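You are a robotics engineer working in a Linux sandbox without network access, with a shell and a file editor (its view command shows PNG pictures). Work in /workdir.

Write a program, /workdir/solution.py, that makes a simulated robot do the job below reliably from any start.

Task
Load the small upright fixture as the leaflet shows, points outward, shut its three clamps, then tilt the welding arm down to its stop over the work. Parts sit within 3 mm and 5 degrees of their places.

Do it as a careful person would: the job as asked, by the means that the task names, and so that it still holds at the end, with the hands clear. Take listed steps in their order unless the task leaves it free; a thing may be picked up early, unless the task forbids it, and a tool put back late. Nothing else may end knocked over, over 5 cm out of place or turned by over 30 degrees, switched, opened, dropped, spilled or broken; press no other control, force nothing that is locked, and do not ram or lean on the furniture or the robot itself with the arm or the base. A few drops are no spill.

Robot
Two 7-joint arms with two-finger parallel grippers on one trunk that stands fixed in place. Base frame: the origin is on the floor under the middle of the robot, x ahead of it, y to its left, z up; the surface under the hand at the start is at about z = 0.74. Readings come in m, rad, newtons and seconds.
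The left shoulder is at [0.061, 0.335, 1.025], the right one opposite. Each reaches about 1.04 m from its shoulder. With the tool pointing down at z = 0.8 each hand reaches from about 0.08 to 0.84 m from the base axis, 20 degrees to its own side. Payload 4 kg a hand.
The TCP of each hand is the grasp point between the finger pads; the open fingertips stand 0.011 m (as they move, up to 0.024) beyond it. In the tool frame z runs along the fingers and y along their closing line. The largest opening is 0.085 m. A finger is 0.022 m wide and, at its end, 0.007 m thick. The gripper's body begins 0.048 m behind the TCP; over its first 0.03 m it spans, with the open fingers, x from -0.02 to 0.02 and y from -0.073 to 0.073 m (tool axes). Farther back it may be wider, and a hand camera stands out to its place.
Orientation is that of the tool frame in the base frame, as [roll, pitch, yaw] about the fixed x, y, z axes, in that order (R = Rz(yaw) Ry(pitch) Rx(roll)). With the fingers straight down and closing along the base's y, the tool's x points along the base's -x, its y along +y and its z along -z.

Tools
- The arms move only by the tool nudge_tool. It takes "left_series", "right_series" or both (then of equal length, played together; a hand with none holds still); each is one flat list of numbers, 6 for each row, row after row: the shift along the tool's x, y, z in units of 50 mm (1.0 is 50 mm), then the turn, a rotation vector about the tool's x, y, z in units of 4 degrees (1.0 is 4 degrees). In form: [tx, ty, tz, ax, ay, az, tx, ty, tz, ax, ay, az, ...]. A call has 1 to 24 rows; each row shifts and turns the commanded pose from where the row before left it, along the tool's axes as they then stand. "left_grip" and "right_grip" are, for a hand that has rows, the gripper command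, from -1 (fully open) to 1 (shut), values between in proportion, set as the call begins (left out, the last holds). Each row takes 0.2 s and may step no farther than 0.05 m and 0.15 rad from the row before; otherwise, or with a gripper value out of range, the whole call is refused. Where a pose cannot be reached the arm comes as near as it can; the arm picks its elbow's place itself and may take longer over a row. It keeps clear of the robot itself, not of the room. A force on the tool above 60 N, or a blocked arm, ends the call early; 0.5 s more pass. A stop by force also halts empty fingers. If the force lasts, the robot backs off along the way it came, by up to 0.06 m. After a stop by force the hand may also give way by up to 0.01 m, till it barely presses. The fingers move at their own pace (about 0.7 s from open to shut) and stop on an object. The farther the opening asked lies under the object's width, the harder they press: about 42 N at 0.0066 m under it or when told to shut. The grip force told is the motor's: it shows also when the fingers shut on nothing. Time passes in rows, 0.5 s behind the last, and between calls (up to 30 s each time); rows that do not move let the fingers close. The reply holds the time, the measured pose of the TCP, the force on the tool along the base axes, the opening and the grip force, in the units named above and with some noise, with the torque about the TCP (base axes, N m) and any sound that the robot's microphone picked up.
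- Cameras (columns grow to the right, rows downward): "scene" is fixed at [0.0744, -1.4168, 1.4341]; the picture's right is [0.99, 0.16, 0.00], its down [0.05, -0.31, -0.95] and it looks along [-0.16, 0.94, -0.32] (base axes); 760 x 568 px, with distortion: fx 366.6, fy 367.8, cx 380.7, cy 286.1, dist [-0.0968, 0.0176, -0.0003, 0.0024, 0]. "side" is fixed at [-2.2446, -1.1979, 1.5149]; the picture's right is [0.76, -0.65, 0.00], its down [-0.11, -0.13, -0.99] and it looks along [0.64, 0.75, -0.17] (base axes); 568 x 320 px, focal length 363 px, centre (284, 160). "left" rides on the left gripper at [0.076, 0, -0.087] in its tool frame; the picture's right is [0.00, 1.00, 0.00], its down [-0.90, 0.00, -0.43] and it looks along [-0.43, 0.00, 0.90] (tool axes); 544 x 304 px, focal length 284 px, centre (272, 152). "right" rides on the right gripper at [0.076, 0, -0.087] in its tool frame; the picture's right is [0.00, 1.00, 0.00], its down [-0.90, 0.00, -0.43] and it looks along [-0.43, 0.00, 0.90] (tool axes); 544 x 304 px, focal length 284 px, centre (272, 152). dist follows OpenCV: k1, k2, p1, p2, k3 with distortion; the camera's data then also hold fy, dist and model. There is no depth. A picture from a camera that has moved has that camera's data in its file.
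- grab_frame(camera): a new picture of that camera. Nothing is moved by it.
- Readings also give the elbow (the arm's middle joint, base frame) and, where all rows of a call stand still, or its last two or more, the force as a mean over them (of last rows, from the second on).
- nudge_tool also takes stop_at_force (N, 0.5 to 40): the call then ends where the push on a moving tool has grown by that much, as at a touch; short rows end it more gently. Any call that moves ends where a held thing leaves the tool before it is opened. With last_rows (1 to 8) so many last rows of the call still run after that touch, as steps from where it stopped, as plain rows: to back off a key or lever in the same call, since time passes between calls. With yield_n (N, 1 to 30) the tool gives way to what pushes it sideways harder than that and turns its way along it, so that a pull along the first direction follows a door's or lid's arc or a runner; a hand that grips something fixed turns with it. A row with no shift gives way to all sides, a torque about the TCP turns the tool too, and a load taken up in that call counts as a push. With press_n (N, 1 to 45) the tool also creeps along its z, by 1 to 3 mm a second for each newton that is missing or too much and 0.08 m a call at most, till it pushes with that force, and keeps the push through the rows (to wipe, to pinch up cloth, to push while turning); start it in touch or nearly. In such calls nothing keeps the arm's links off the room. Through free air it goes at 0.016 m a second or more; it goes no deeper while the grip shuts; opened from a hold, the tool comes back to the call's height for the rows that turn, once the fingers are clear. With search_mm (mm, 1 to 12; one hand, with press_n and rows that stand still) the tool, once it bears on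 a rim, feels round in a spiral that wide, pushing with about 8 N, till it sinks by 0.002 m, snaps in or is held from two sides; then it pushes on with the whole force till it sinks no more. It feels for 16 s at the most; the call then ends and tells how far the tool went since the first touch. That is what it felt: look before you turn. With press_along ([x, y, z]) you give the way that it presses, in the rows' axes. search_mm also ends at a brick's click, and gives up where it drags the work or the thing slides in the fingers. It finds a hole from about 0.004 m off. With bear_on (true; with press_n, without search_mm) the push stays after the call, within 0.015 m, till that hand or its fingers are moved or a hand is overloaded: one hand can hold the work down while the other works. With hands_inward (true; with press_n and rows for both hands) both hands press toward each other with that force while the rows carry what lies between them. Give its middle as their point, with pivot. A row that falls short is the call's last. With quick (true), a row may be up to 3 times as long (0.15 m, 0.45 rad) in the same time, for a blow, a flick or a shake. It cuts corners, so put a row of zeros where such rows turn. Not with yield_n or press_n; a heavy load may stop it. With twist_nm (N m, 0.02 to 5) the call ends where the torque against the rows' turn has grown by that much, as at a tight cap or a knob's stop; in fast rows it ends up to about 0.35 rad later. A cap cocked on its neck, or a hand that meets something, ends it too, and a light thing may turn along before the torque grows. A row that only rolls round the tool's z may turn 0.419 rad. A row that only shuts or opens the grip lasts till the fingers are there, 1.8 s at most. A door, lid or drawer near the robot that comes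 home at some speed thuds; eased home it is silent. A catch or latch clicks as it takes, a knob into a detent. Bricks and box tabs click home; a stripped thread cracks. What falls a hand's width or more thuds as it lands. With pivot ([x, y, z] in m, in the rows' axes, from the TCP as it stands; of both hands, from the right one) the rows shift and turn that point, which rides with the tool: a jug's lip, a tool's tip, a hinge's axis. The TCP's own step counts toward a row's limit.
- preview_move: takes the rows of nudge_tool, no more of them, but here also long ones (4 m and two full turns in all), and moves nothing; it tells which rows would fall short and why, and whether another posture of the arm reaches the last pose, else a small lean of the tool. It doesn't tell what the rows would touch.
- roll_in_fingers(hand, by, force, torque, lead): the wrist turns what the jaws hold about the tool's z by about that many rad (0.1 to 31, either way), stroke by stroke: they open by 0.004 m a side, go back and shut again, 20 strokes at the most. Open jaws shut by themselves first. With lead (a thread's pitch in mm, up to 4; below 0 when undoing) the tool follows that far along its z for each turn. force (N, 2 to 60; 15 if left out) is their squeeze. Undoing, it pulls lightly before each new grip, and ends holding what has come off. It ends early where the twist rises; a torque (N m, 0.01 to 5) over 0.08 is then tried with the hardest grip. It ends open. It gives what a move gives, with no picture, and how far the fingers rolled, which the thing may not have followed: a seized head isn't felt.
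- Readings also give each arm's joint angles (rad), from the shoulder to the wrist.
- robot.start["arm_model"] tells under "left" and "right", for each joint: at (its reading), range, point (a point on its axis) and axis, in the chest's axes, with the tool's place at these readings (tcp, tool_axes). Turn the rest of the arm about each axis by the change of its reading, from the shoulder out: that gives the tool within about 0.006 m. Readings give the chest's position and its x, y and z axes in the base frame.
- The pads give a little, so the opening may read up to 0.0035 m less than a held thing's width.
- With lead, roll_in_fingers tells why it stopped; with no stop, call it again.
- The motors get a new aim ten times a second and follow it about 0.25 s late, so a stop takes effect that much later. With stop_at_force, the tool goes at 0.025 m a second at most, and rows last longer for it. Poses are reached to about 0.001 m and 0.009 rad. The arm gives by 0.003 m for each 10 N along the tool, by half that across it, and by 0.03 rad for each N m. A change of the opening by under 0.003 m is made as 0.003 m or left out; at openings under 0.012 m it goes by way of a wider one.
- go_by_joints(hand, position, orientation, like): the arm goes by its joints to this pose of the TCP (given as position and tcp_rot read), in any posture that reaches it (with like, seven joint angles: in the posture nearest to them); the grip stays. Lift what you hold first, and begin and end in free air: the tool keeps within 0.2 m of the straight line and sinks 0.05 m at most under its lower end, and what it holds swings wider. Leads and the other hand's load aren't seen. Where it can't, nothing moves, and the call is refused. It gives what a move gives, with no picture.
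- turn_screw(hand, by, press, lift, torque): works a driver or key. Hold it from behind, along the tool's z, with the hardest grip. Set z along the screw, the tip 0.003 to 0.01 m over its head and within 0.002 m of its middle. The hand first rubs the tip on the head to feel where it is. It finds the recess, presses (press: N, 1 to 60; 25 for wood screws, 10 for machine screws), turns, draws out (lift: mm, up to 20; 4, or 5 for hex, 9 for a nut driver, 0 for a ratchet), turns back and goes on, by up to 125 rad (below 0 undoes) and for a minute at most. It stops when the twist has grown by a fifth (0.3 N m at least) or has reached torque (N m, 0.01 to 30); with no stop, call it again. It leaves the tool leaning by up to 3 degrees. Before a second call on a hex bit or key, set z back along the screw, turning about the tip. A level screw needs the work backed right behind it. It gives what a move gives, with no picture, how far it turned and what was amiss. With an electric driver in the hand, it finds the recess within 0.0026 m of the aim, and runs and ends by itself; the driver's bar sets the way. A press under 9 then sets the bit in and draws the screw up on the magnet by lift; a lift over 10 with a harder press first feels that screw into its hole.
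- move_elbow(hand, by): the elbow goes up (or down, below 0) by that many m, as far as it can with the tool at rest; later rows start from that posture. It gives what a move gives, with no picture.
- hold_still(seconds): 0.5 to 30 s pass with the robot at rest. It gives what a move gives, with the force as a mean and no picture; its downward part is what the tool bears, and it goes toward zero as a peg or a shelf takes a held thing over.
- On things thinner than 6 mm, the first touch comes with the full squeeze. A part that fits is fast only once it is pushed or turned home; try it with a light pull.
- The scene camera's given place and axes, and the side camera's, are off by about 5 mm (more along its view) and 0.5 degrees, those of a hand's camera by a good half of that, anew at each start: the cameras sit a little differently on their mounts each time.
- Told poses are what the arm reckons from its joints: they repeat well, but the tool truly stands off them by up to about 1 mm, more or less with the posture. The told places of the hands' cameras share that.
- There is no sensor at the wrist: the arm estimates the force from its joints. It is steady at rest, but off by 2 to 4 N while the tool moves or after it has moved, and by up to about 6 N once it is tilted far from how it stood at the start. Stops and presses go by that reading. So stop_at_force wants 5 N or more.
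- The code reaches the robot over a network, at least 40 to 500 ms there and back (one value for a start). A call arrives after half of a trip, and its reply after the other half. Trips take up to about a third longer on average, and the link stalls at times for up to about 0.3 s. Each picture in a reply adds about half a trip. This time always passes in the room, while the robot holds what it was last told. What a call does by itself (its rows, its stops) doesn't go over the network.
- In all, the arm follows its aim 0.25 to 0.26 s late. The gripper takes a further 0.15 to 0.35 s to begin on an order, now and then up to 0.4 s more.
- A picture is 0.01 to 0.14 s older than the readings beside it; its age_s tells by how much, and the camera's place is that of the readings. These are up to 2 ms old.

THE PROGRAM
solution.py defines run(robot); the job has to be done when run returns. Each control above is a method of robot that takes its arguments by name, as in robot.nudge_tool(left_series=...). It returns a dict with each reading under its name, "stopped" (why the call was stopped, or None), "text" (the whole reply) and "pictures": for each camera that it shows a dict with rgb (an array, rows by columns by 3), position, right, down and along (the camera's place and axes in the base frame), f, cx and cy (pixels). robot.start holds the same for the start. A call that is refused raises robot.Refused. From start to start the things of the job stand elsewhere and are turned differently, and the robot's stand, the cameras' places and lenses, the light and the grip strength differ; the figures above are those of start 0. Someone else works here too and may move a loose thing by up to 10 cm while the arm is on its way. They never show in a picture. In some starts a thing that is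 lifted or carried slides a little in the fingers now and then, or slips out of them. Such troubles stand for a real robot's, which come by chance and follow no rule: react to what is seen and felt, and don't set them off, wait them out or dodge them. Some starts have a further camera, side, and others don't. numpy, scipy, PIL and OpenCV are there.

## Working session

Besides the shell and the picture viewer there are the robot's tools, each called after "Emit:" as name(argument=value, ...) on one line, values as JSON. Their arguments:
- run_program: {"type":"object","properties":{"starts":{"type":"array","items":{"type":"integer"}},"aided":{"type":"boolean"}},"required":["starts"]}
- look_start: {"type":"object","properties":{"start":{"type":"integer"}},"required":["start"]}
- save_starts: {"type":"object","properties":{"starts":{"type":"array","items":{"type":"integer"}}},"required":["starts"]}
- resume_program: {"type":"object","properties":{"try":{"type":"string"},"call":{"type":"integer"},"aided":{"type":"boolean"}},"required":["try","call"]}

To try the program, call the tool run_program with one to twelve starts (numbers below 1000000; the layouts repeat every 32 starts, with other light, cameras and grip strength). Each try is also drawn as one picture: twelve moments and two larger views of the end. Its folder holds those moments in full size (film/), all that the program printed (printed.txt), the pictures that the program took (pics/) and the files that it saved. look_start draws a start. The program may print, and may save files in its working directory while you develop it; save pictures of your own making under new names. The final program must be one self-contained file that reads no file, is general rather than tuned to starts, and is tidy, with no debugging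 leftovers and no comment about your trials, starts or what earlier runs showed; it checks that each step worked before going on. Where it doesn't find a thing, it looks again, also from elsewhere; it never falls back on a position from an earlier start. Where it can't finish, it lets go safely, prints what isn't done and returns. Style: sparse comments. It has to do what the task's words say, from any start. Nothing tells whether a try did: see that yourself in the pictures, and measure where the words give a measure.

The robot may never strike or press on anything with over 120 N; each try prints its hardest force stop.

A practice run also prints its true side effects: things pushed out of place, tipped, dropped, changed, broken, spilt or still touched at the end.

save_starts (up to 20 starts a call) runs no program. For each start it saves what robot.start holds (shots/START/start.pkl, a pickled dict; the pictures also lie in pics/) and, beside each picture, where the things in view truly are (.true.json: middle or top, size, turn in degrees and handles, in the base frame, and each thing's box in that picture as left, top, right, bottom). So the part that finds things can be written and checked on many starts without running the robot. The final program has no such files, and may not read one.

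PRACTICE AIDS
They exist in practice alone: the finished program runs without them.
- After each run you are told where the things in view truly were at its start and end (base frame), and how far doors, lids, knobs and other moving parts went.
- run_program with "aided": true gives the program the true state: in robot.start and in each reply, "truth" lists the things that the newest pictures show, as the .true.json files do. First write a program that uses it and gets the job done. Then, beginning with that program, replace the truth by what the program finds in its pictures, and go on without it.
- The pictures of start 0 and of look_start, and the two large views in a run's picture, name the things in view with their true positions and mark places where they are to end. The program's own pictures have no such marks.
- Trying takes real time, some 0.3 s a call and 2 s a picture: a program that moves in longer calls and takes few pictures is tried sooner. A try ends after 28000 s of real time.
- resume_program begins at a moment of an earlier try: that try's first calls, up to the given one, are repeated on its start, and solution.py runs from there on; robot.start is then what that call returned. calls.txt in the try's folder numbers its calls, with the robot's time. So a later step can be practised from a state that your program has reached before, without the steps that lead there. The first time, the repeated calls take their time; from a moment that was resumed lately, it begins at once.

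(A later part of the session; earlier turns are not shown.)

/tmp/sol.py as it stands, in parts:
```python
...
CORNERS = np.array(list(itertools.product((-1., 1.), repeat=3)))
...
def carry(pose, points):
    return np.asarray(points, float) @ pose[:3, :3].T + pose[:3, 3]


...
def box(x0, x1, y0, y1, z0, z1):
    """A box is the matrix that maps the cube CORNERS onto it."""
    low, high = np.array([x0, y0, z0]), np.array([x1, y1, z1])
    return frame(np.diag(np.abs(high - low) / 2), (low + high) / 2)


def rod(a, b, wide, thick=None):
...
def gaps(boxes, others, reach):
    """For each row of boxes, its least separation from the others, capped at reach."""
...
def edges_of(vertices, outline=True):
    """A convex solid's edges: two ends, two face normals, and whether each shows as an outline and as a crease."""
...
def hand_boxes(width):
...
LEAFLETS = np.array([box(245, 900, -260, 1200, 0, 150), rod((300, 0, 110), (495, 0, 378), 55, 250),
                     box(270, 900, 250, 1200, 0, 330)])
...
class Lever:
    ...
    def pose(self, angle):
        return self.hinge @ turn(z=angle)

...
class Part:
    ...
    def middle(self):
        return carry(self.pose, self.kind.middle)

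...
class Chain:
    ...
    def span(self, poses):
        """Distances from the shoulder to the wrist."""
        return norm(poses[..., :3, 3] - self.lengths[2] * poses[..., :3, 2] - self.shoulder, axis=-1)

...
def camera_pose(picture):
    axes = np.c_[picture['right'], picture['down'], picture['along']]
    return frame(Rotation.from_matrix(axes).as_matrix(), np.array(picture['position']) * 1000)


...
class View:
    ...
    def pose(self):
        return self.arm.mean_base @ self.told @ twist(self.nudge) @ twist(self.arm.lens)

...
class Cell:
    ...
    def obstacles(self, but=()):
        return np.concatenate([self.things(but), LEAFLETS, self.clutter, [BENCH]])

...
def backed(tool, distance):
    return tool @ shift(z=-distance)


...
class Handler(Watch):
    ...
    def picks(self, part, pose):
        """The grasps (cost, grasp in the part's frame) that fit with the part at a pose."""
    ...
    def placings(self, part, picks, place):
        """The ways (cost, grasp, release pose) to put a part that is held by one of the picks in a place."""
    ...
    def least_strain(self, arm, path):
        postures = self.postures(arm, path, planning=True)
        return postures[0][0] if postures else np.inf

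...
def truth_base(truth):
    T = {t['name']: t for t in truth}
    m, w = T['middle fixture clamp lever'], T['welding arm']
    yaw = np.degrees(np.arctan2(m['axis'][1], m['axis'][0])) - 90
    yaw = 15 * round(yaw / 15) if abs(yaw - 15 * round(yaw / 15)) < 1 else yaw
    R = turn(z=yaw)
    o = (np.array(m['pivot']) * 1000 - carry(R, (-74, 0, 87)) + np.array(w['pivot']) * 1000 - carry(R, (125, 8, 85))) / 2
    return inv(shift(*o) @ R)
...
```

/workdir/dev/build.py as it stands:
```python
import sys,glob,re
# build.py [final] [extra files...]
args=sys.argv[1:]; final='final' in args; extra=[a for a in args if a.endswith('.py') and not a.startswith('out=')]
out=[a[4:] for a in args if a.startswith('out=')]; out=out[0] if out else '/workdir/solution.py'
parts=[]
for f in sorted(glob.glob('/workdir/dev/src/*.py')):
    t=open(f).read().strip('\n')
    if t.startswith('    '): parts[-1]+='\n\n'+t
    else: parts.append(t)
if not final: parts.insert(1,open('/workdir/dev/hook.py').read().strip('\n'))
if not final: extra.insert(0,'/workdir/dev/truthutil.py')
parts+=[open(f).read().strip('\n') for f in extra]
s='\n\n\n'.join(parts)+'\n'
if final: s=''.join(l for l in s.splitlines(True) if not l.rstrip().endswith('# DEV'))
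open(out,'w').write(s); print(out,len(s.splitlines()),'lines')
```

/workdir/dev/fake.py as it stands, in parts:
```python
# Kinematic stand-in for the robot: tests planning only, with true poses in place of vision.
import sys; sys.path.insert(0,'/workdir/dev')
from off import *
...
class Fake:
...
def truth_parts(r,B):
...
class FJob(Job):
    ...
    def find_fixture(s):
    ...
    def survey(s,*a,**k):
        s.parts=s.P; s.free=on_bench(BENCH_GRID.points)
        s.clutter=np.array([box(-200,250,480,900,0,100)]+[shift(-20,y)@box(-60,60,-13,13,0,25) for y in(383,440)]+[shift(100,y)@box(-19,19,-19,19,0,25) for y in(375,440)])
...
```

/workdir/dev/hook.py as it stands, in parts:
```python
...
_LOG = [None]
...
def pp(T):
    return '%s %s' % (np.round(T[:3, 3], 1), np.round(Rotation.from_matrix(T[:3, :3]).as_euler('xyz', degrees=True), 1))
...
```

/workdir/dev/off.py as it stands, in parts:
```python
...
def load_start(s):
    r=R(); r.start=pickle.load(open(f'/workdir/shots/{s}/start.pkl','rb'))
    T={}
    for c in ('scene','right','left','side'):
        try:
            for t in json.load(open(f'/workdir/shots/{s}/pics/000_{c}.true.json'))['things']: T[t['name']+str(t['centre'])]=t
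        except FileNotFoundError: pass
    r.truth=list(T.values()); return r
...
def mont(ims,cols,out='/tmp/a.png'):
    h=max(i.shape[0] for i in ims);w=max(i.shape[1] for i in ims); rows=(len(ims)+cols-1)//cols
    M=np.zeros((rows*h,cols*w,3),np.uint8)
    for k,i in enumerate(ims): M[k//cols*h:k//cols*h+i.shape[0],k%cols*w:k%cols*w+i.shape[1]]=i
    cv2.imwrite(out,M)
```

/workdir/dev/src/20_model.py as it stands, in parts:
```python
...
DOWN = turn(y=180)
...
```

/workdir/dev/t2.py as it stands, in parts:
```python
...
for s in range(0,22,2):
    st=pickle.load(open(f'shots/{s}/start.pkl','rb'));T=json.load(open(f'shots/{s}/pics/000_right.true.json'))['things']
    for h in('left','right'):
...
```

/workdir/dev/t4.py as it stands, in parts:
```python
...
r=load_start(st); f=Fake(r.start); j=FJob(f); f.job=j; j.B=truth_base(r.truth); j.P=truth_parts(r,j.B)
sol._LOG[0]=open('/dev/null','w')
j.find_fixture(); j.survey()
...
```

```bash
cd /workdir && cat > dev/t6.py <<'E'
import sys; sys.path.insert(0,'/workdir/dev')
import warnings; warnings.simplefilter('ignore')
from fake import *
for st in map(int,sys.argv[1:]):
    r=load_start(st); f=Fake(r.start); j=FJob(f); f.job=j; j.B=truth_base(r.truth); j.P=truth_parts(r,j.B)
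    sol._LOG[0]=open('/dev/null','w')
    j.find_fixture(); j.survey()
    print('==',st,pp(inv(j.B)))
    for p in j.parts: print('  ',p.kind.name,p.middle.round(),len(j.picks(p,p.pose)),[sum(j.least_strain(a,[backed(p.pose@g,40),p.pose@g])<9 for c,g in j.picks(p,p.pose)) for a in j.arms])
    p=[p for p in j.parts if p.kind is FOOT][0]
    for slot in j.slots[:2]:
        for c,g,rel in j.placings(p,FOOT.grasps,slot):
            t=rel@g; path=[o@t for o in slot.way]+[t]
            print('  ',slot.name,round(c,2),pp(t@inv(DOWN)),[(a.name,a.chain.span(inv(a.base)@np.array(path)).round(),round(j.least_strain(a,path),2)) for a in j.arms])
E
python dev/t6.py 14 4 2 0
```

```text
== 14 [485. -45. 740.] [0. 0. 0.]
   foot [  25. -231.   11.] 19 [15, 4]
   upright [ 58. 222.  12.] 18 [4, 18]
   foot [180. -63.  11.] 0 [0, 0]
   upright [ 79. 301.  12.] 17 [0, 14]
   cross tube [ -91. -206.   10.] 148 [148, 72]
   right foot 2.32 [-12.1 -75.2  60.4] [  0.  50. 180.] [('right', array([242., 278., 279.]), inf), ('left', array([473., 489., 489.]), 0.6)]
   right foot 1.88 [-11.3 -75.2  61.3] [  0.  45. 180.] [('right', array([252., 290., 290.]), inf), ('left', array([478., 496., 496.]), 0.51)]
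   right foot 3.2 [-10.4 -75.2  62. ] [  0.  40. 180.] [('right', array([266., 306., 305.]), 2.25), ('left', array([486., 505., 504.]), 0.51)]
   right foot 3.2 [-10.4 -75.2  62. ] [  0. -40.   0.] [('right', array([266., 306., 305.]), 2.34), ('left', array([486., 505., 504.]), 0.67)]
   right foot 1.88 [-11.3 -75.2  61.3] [  0. -45.   0.] [('right', array([252., 290., 290.]), inf), ('left', array([478., 496., 496.]), 0.66)]
   right foot 2.32 [-12.1 -75.2  60.4] [  0. -50.   0.] [('right', array([242., 278., 279.]), inf), ('left', array([473., 489., 489.]), 0.76)]
   left foot 2.31 [-12.1  75.2  60.4] [  0.  50. 180.] [('right', array([386., 406., 406.]), 0.61), ('left', array([324., 353., 353.]), 1.31)]
   left foot 1.88 [-11.3  75.2  61.3] [  0.  45. 180.] [('right', array([393., 414., 414.]), 0.44), ('left', array([331., 362., 362.]), 1.12)]
   left foot 3.2 [-10.4  75.2  62. ] [  0.  40. 180.] [('right', array([402., 425., 425.]), 0.41), ('left', array([342., 374., 374.]), 0.87)]
   left foot 3.2 [-10.4  75.2  62. ] [  0. -40.   0.] [('right', array([402., 425., 425.]), 0.53), ('left', array([342., 374., 374.]), 0.93)]
   left foot 1.88 [-11.3  75.2  61.3] [  0. -45.   0.] [('right', array([393., 414., 414.]), 0.55), ('left', array([331., 362., 362.]), 1.27)]
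   left foot 2.31 [-12.1  75.2  60.4] [  0. -50.   0.] [('right', array([386., 406., 406.]), 0.55), ('left', array([324., 353., 353.]), 1.43)]
== 4 [385. -45. 740.] [0. 0. 0.]
   foot [ 221. -109.   11.] 0 [0, 0]
   upright [-23. 224.  12.] 16 [10, 16]
   foot [ -84. -218.   11.] 19 [9, 9]
   upright [-13. 290.  12.] 30 [18, 28]
   cross tube [115. 178.  10.] 150 [116, 150]
   right foot 2.32 [-12.1 -75.2  60.4] [  0.  50. 180.] [('right', array([213., 229., 230.]), inf), ('left', array([459., 462., 462.]), 1.19)]
   right foot 1.88 [-11.3 -75.2  61.3] [  0.  45. 180.] [('right', array([216., 235., 235.]), inf), ('left', array([460., 465., 465.]), 0.8)]
   right foot 3.2 [-10.4 -75.2  62. ] [  0.  40. 180.] [('right', array([222., 245., 245.]), inf), ('left', array([463., 471., 470.]), 0.6)]
   right foot 3.2 [-10.4 -75.2  62. ] [  0. -40.   0.] [('right', array([222., 245., 245.]), inf), ('left', array([463., 471., 470.]), 0.79)]
   right foot 1.88 [-11.3 -75.2  61.3] [  0. -45.   0.] [('right', array([216., 235., 235.]), inf), ('left', array([460., 465., 465.]), 1.0)]
   right foot 2.32 [-12.1 -75.2  60.4] [  0. -50.   0.] [('right', array([213., 229., 230.]), inf), ('left', array([459., 462., 462.]), 1.41)]
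   left foot 2.31 [-12.1  75.2  60.4] [  0.  50. 180.] [('right', array([369., 374., 374.]), inf), ('left', array([303., 315., 315.]), inf)]
   left foot 1.88 [-11.3  75.2  61.3] [  0.  45. 180.] [('right', array([371., 378., 378.]), 1.51), ('left', array([305., 319., 320.]), 2.7)]
   left foot 3.2 [-10.4  75.2  62. ] [  0.  40. 180.] [('right', array([375., 384., 384.]), 0.67), ('left', array([309., 327., 327.]), 1.74)]
   left foot 3.2 [-10.4  75.2  62. ] [  0. -40.   0.] [('right', array([375., 384., 384.]), 0.78), ('left', array([309., 327., 327.]), 1.9)]
   left foot 1.88 [-11.3  75.2  61.3] [  0. -45.   0.] [('right', array([371., 378., 378.]), 1.32), ('left', array([305., 319., 320.]), 2.54)]
   left foot 2.31 [-12.1  75.2  60.4] [  0. -50.   0.] [('right', array([369., 374., 374.]), inf), ('left', array([303., 315., 315.]), inf)]
== 2 [ 535. -395.  740.] [0. 0. 0.]
   foot [123. -77.  11.] 3 [3, 0]
   upright [ 89. 208.  12.] 17 [13, 0]
   foot [ -42. -223.   11.] 21 [17, 0]
   upright [ 15. 281.  12.] 28 [24, 10]
   cross tube [-105.    3.   10.] 22 [22, 12]
   right foot 2.32 [-12.1 -75.2  60.4] [  0.  50. 180.] [('right', array([216., 264., 264.]), inf), ('left', array([826., 837., 837.]), inf)]
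   right foot 1.88 [-11.3 -75.2  61.3] [  0.  45. 180.] [('right', array([231., 280., 280.]), inf), ('left', array([830., 842., 842.]), inf)]
   right foot 3.2 [-10.4 -75.2  62. ] [  0.  40. 180.] [('right', array([250., 299., 298.]), inf), ('left', array([835., 849., 848.]), inf)]
   right foot 3.2 [-10.4 -75.2  62. ] [  0. -40.   0.] [('right', array([250., 299., 298.]), inf), ('left', array([835., 849., 848.]), inf)]
   right foot 1.88 [-11.3 -75.2  61.3] [  0. -45.   0.] [('right', array([231., 280., 280.]), inf), ('left', array([830., 842., 842.]), inf)]
   right foot 2.32 [-12.1 -75.2  60.4] [  0. -50.   0.] [('right', array([216., 264., 264.]), inf), ('left', array([826., 837., 837.]), inf)]
   left foot 2.31 [-12.1  75.2  60.4] [  0.  50. 180.] [('right', array([167., 227., 228.]), inf), ('left', array([673., 693., 694.]), 0.58)]
   left foot 1.88 [-11.3  75.2  61.3] [  0.  45. 180.] [('right', array([187., 245., 245.]), inf), ('left', array([678., 700., 700.]), 0.53)]
   left foot 3.2 [-10.4  75.2  62. ] [  0.  40. 180.] [('right', array([210., 267., 267.]), inf), ('left', array([685., 707., 707.]), 0.53)]
   left foot 3.2 [-10.4  75.2  62. ] [  0. -40.   0.] [('right', array([210., 267., 267.]), inf), ('left', array([685., 707., 707.]), 0.78)]
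   left foot 1.88 [-11.3  75.2  61.3] [  0. -45.   0.] [('right', array([187., 245., 245.]), inf), ('left', array([678., 700., 700.]), 0.77)]
   left foot 2.31 [-12.1  75.2  60.4] [  0. -50.   0.] [('right', array([167., 227., 228.]), inf), ('left', array([673., 693., 694.]), 0.81)]
== 0 [385. -95. 740.] [0. 0. 0.]
   foot [ -97. -224.   11.] 22 [10, 6]
   upright [-11. 228.  12.] 20 [18, 18]
   foot [ 151. -229.   11.] 13 [13, 0]
   upright [ -4. 285.  12.] 28 [20, 28]
   cross tube [-75. -84.  10.] 8 [7, 3]
   right foot 2.32 [-12.1 -75.2  60.4] [  0.  50. 180.] [('right', array([163., 183., 184.]), inf), ('left', array([509., 512., 512.]), 0.79)]
   right foot 1.88 [-11.3 -75.2  61.3] [  0.  45. 180.] [('right', array([167., 191., 191.]), inf), ('left', array([510., 514., 514.]), 0.59)]
   right foot 3.2 [-10.4 -75.2  62. ] [  0.  40. 180.] [('right', array([175., 203., 202.]), inf), ('left', array([513., 519., 519.]), 0.59)]
   right foot 3.2 [-10.4 -75.2  62. ] [  0. -40.   0.] [('right', array([175., 203., 202.]), inf), ('left', array([513., 519., 519.]), 0.79)]
   right foot 1.88 [-11.3 -75.2  61.3] [  0. -45.   0.] [('right', array([167., 191., 191.]), inf), ('left', array([510., 514., 514.]), 0.79)]
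   right foot 2.32 [-12.1 -75.2  60.4] [  0. -50.   0.] [('right', array([163., 183., 184.]), inf), ('left', array([509., 512., 512.]), 1.0)]
   left foot 2.31 [-12.1  75.2  60.4] [  0.  50. 180.] [('right', array([319., 325., 326.]), inf), ('left', array([353., 364., 364.]), inf)]
   left foot 1.88 [-11.3  75.2  61.3] [  0.  45. 180.] [('right', array([321., 330., 330.]), 2.17), ('left', array([354., 368., 368.]), 1.73)]
   left foot 3.2 [-10.4  75.2  62. ] [  0.  40. 180.] [('right', array([325., 337., 336.]), 1.34), ('left', array([358., 374., 374.]), 0.89)]
   left foot 3.2 [-10.4  75.2  62. ] [  0. -40.   0.] [('right', array([325., 337., 336.]), 1.35), ('left', array([358., 374., 374.]), 1.03)]
   left foot 1.88 [-11.3  75.2  61.3] [  0. -45.   0.] [('right', array([321., 330., 330.]), 1.98), ('left', array([354., 368., 368.]), 1.57)]
   left foot 2.31 [-12.1  75.2  60.4] [  0. -50.   0.] [('right', array([319., 325., 326.]), inf), ('left', array([353., 364., 364.]), inf)]
```

```bash
cd /workdir && cat > dev/t5.py <<'E'
import sys; sys.path.insert(0,'/workdir/dev')
from off import *
import json
ims=[]
L=[(0,'runs/005_start0/pics/%s_right'%n) for n in ('027','036')]+[(s,f'shots/{s}/pics/000_right') for s in (4,14,11)]+[(4,'shots/4/pics/000_scene')]
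for s,n in L:
    r=load_start(s); B=truth_base(r.truth)
    d=json.load(open(n+'.json')); im=cv2.imread(n+'.png')
    C=B@camera_pose(d)
    def pr(P):
        p=carry(inv(C),P); return p[...,:2]/np.maximum(p[...,2:],10)*d['f']+(d['cx']-.5,d['cy']-.5)
    sc=1.5
    M=np.array([[-sc,0,544*sc],[0,-sc,304*sc]]) if 'right' in n else np.array([[3,0,-1000.],[0,3,-650]])
    z=cv2.warpAffine((255*(im/255.)**.65).astype(np.uint8),M,(816,456),flags=cv2.INTER_CUBIC)
    for b in LEAFLETS:
        for e in edges_of(carry(b,CORNERS)):
            P=np.linspace(e[0],e[1],60); P=P[carry(inv(C),P)[:,2]>20]
            a=(pr(P)@M[:,:2].T+M[:,2]).round().astype(np.int32)
            if len(a): cv2.polylines(z,[a],False,(0,255,0),1)
    ims.append(z)
    print(s,[(t['name'],carry(B,np.array(t['centre'])*1000).round(),t.get('size'),t.get('yaw'),t.get('tilt')) for t in r.truth if 'leaf' in t['name']])
mont(ims,2)
E
python dev/t5.py; ls runs/005_start0/pics | tail -40 | grep png | tr '\n' ' '
```

```text
0 [('leaflet', array([355.,  -3., 273.]), [0.42, 0.193, 0.265], -90.0, 0)]
0 [('leaflet', array([355.,  -3., 273.]), [0.42, 0.193, 0.265], -90.0, 0)]
4 []
14 []
11 []
4 []
036_right.png 038_right.png 041_right.png 043_right.png 045_right.png 048_right.png 050_right.png 052_right.png 055_right.png 062_left.png 064_left.png 067_left.png 069_left.png 071_left.png 074_left.png 076_left.png 082_right.png 084_right.png 086_right.png 087_left.png 
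```

View /tmp/a.png

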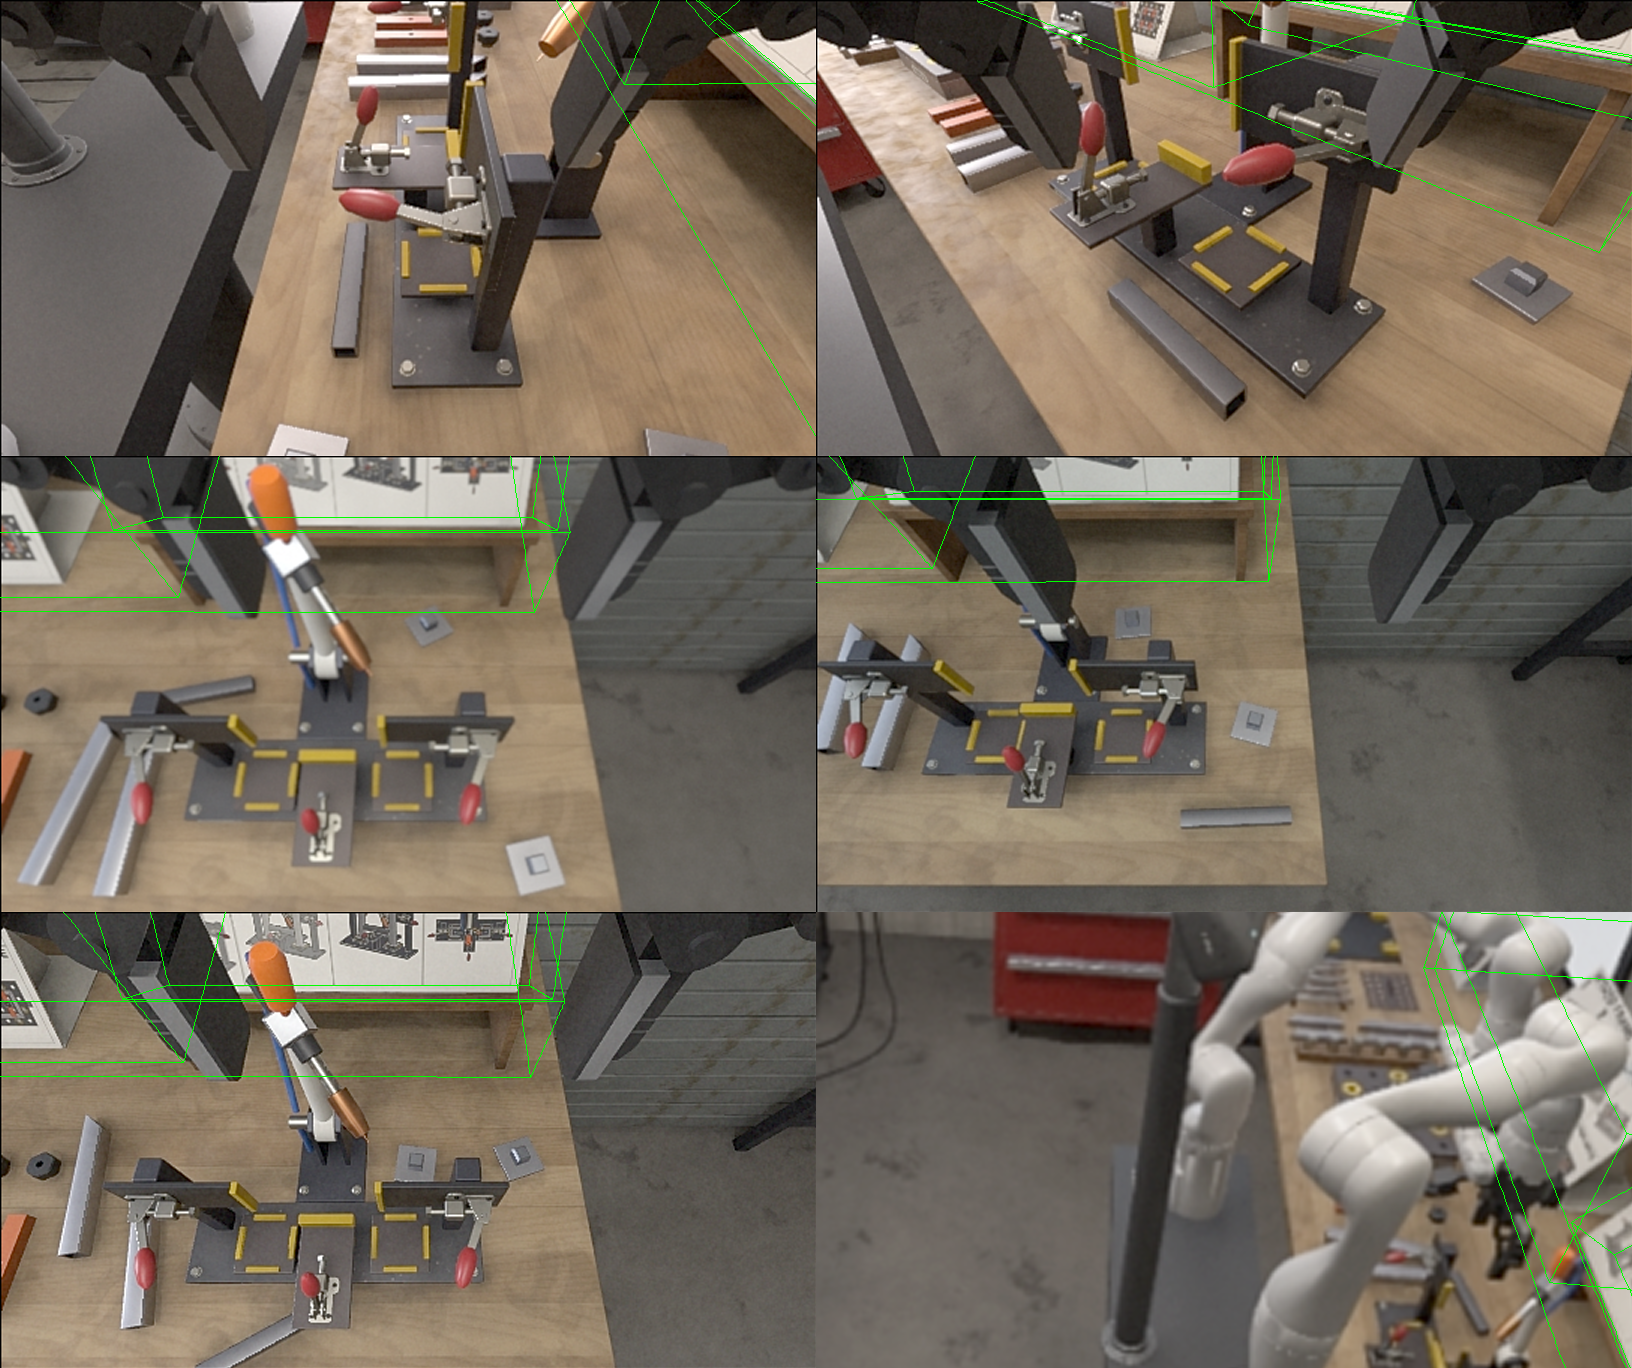

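```bash
cd /workdir && cat > dev/t4.py <<'E'
import sys; sys.path.insert(0,'/workdir/dev')
import warnings; warnings.simplefilter('ignore')
from fake import *
st=int(sys.argv[1])
r=load_start(st); f=Fake(r.start); j=FJob(f); f.job=j; j.B=truth_base(r.truth); j.P=truth_parts(r,j.B)
sol._LOG[0]=open('/dev/null','w')
j.find_fixture(); j.survey()
p=j.parts[int(sys.argv[2])]; print(p.kind.name,pp(p.pose))
obst=j.obstacles([p])[:-1]
def G(T,w):
    a=np.array([[gaps((T@b)[None,None],o[None],20)[0] for o in obst] for b in hand_boxes(w)]); i,k=np.unravel_index(a.argmin(),a.shape); return '%5.1f(%2d %s)'%(a.min(),i,obst[k][:3,3].round().astype(int))
for s in p.kind.symmetries:
    for c,g in p.kind.grasps:
        t=p.pose@s@g
        if t[2,2]<-0.5 and gaps((t@hand_boxes(round(p.kind.width+14)))[None],obst,20)[0]>-12: print(pp(t@inv(DOWN)),round(t[2,2],2),*[G(backed(t,d),round(p.kind.width+14)) for d in (0,20,40)])
E
python dev/t4.py 14 2;python dev/t4.py 4 0
```

```text
foot [180. -63.   0.] [0. 0. 6.]
[180.  -63.   30.7] [0. 0. 6.] -1.0  10.3(15 [125   8 253])   6.5(14 [ 82 -26 215])  -2.8(14 [ 82 -26 215])
[180.  -63.   30.7] [ 0.  0. 96.] -1.0  -2.4( 9 [572 470  75])  -2.4( 9 [572 470  75])  -2.4( 9 [572 470  75])
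[180.6 -68.7  33.1] [ -0. -20.  96.] -0.94  -5.4( 9 [572 470  75])  -6.1( 9 [572 470  75])  -6.9( 9 [572 470  75])
[181.1 -73.3  32.2] [  0. -40.  96.] -0.77  -7.9( 9 [572 470  75])  -9.2( 9 [572 470  75]) -10.6( 9 [572 470  75])
[181.2 -74.2  31.5] [ -0. -45.  96.] -0.71  -8.3( 9 [572 470  75])  -9.8( 9 [572 470  75]) -11.3( 9 [572 470  75])
[181.3 -75.   30.6] [  0. -50.  96.] -0.64  -8.8( 9 [572 470  75]) -10.4( 9 [572 470  75]) -12.0( 9 [572 470  75])
[181.3 -75.   30.6] [  0.  50. -84.] -0.64  -8.8( 4 [572 470  75]) -10.4( 4 [572 470  75]) -12.0( 4 [572 470  75])
[181.2 -74.2  31.5] [  0.  45. -84.] -0.71  -8.3( 4 [572 470  75])  -9.8( 4 [572 470  75]) -11.3( 4 [572 470  75])
[181.1 -73.3  32.2] [ -0.  40. -84.] -0.77  -7.9( 4 [572 470  75])  -9.2( 4 [572 470  75]) -10.6( 4 [572 470  75])
[180.6 -68.7  33.1] [  0.  20. -84.] -0.94  -5.4( 4 [572 470  75])  -6.1( 4 [572 470  75])  -6.9( 4 [572 470  75])
[180.  -63.   30.7] [  0.   0. -84.] -1.0  -6.5(14 [125   8 165])  -6.5(14 [125   8 165])  -6.5(14 [125   8 165])
foot [ 221. -109.    0.] [  0.   0. 120.]
[ 210.5 -115.    30.6] [   0.   50. -150.] -0.64   1.3( 0 [572 470  75])   3.9(15 [  30 -135   92])  -4.8(15 [  16 -113  151])
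[ 211.2 -114.7   31.5] [   0.   45. -150.] -0.71   1.2( 0 [572 470  75])   3.9(15 [  30 -135   92])   3.9(15 [  30 -135   92])
[ 212.  -114.2   32.2] [   0.   40. -150.] -0.77   1.1( 0 [572 470  75])   7.6(15 [  30 -135   92])   7.6(15 [  30 -135   92])
[ 216.1 -111.8   33.1] [ -0. -20.  30.] -0.94  -0.1( 6 [572 470  75])   5.8( 6 [572 470  75])  11.8( 6 [572 470  75])
[ 212.  -114.2   32.2] [  0. -40.  30.] -0.77   1.1( 5 [572 470  75])   7.6(15 [  30 -135   92])   7.6(15 [  30 -135   92])
[ 211.2 -114.7   31.5] [  0. -45.  30.] -0.71   1.2( 5 [572 470  75])   3.9(15 [  30 -135   92])   3.9(15 [  30 -135   92])
[ 210.5 -115.    30.6] [ -0. -50.  30.] -0.64   1.3( 5 [572 470  75])   3.9(15 [  30 -135   92])  -4.8(15 [  16 -113  151])
```

```bash
cd /workdir && cat > dev/t5.py <<'E'
import sys; sys.path.insert(0,'/workdir/dev')
from off import *
import json
ims=[]
BX=[box(250,290,-220,220,110,145),box(245,420,-220,-195,0,110),box(245,420,195,220,0,110),rod((285,0,122),(478,0,387),35,220)]
L=[(0,'runs/005_start0/pics/%s'%n) for n in sys.argv[1:]]+[(s,f'shots/{s}/pics/000_right') for s in (14,)]
for s,n in L:
    r=load_start(s); B=truth_base(r.truth)
    d=json.load(open(n+'.json')); im=cv2.imread(n+'.png')
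    C=B@camera_pose(d)
    def pr(P):
        p=carry(inv(C),P); return p[...,:2]/np.maximum(p[...,2:],10)*d['f']+(d['cx']-.5,d['cy']-.5)
    sc=1.5
    M=np.array([[-sc,0,544*sc],[0,-sc,304*sc]])
    z=cv2.warpAffine((255*(im/255.)**.6).astype(np.uint8),M,(816,456),flags=cv2.INTER_CUBIC)
    for b in BX:
        for e in edges_of(carry(b,CORNERS)):
            P=np.linspace(e[0],e[1],60); P=P[carry(inv(C),P)[:,2]>20]
            a=(pr(P)@M[:,:2].T+M[:,2]).round().astype(np.int32)
            if len(a): cv2.polylines(z,[a],False,(0,255,0),1)
    ims.append(z)
mont(ims,2)
E
python dev/t5.py 027_right 029_right 031_right 034_right 036_right 038_right 043_right
```

```text
(no output)
```

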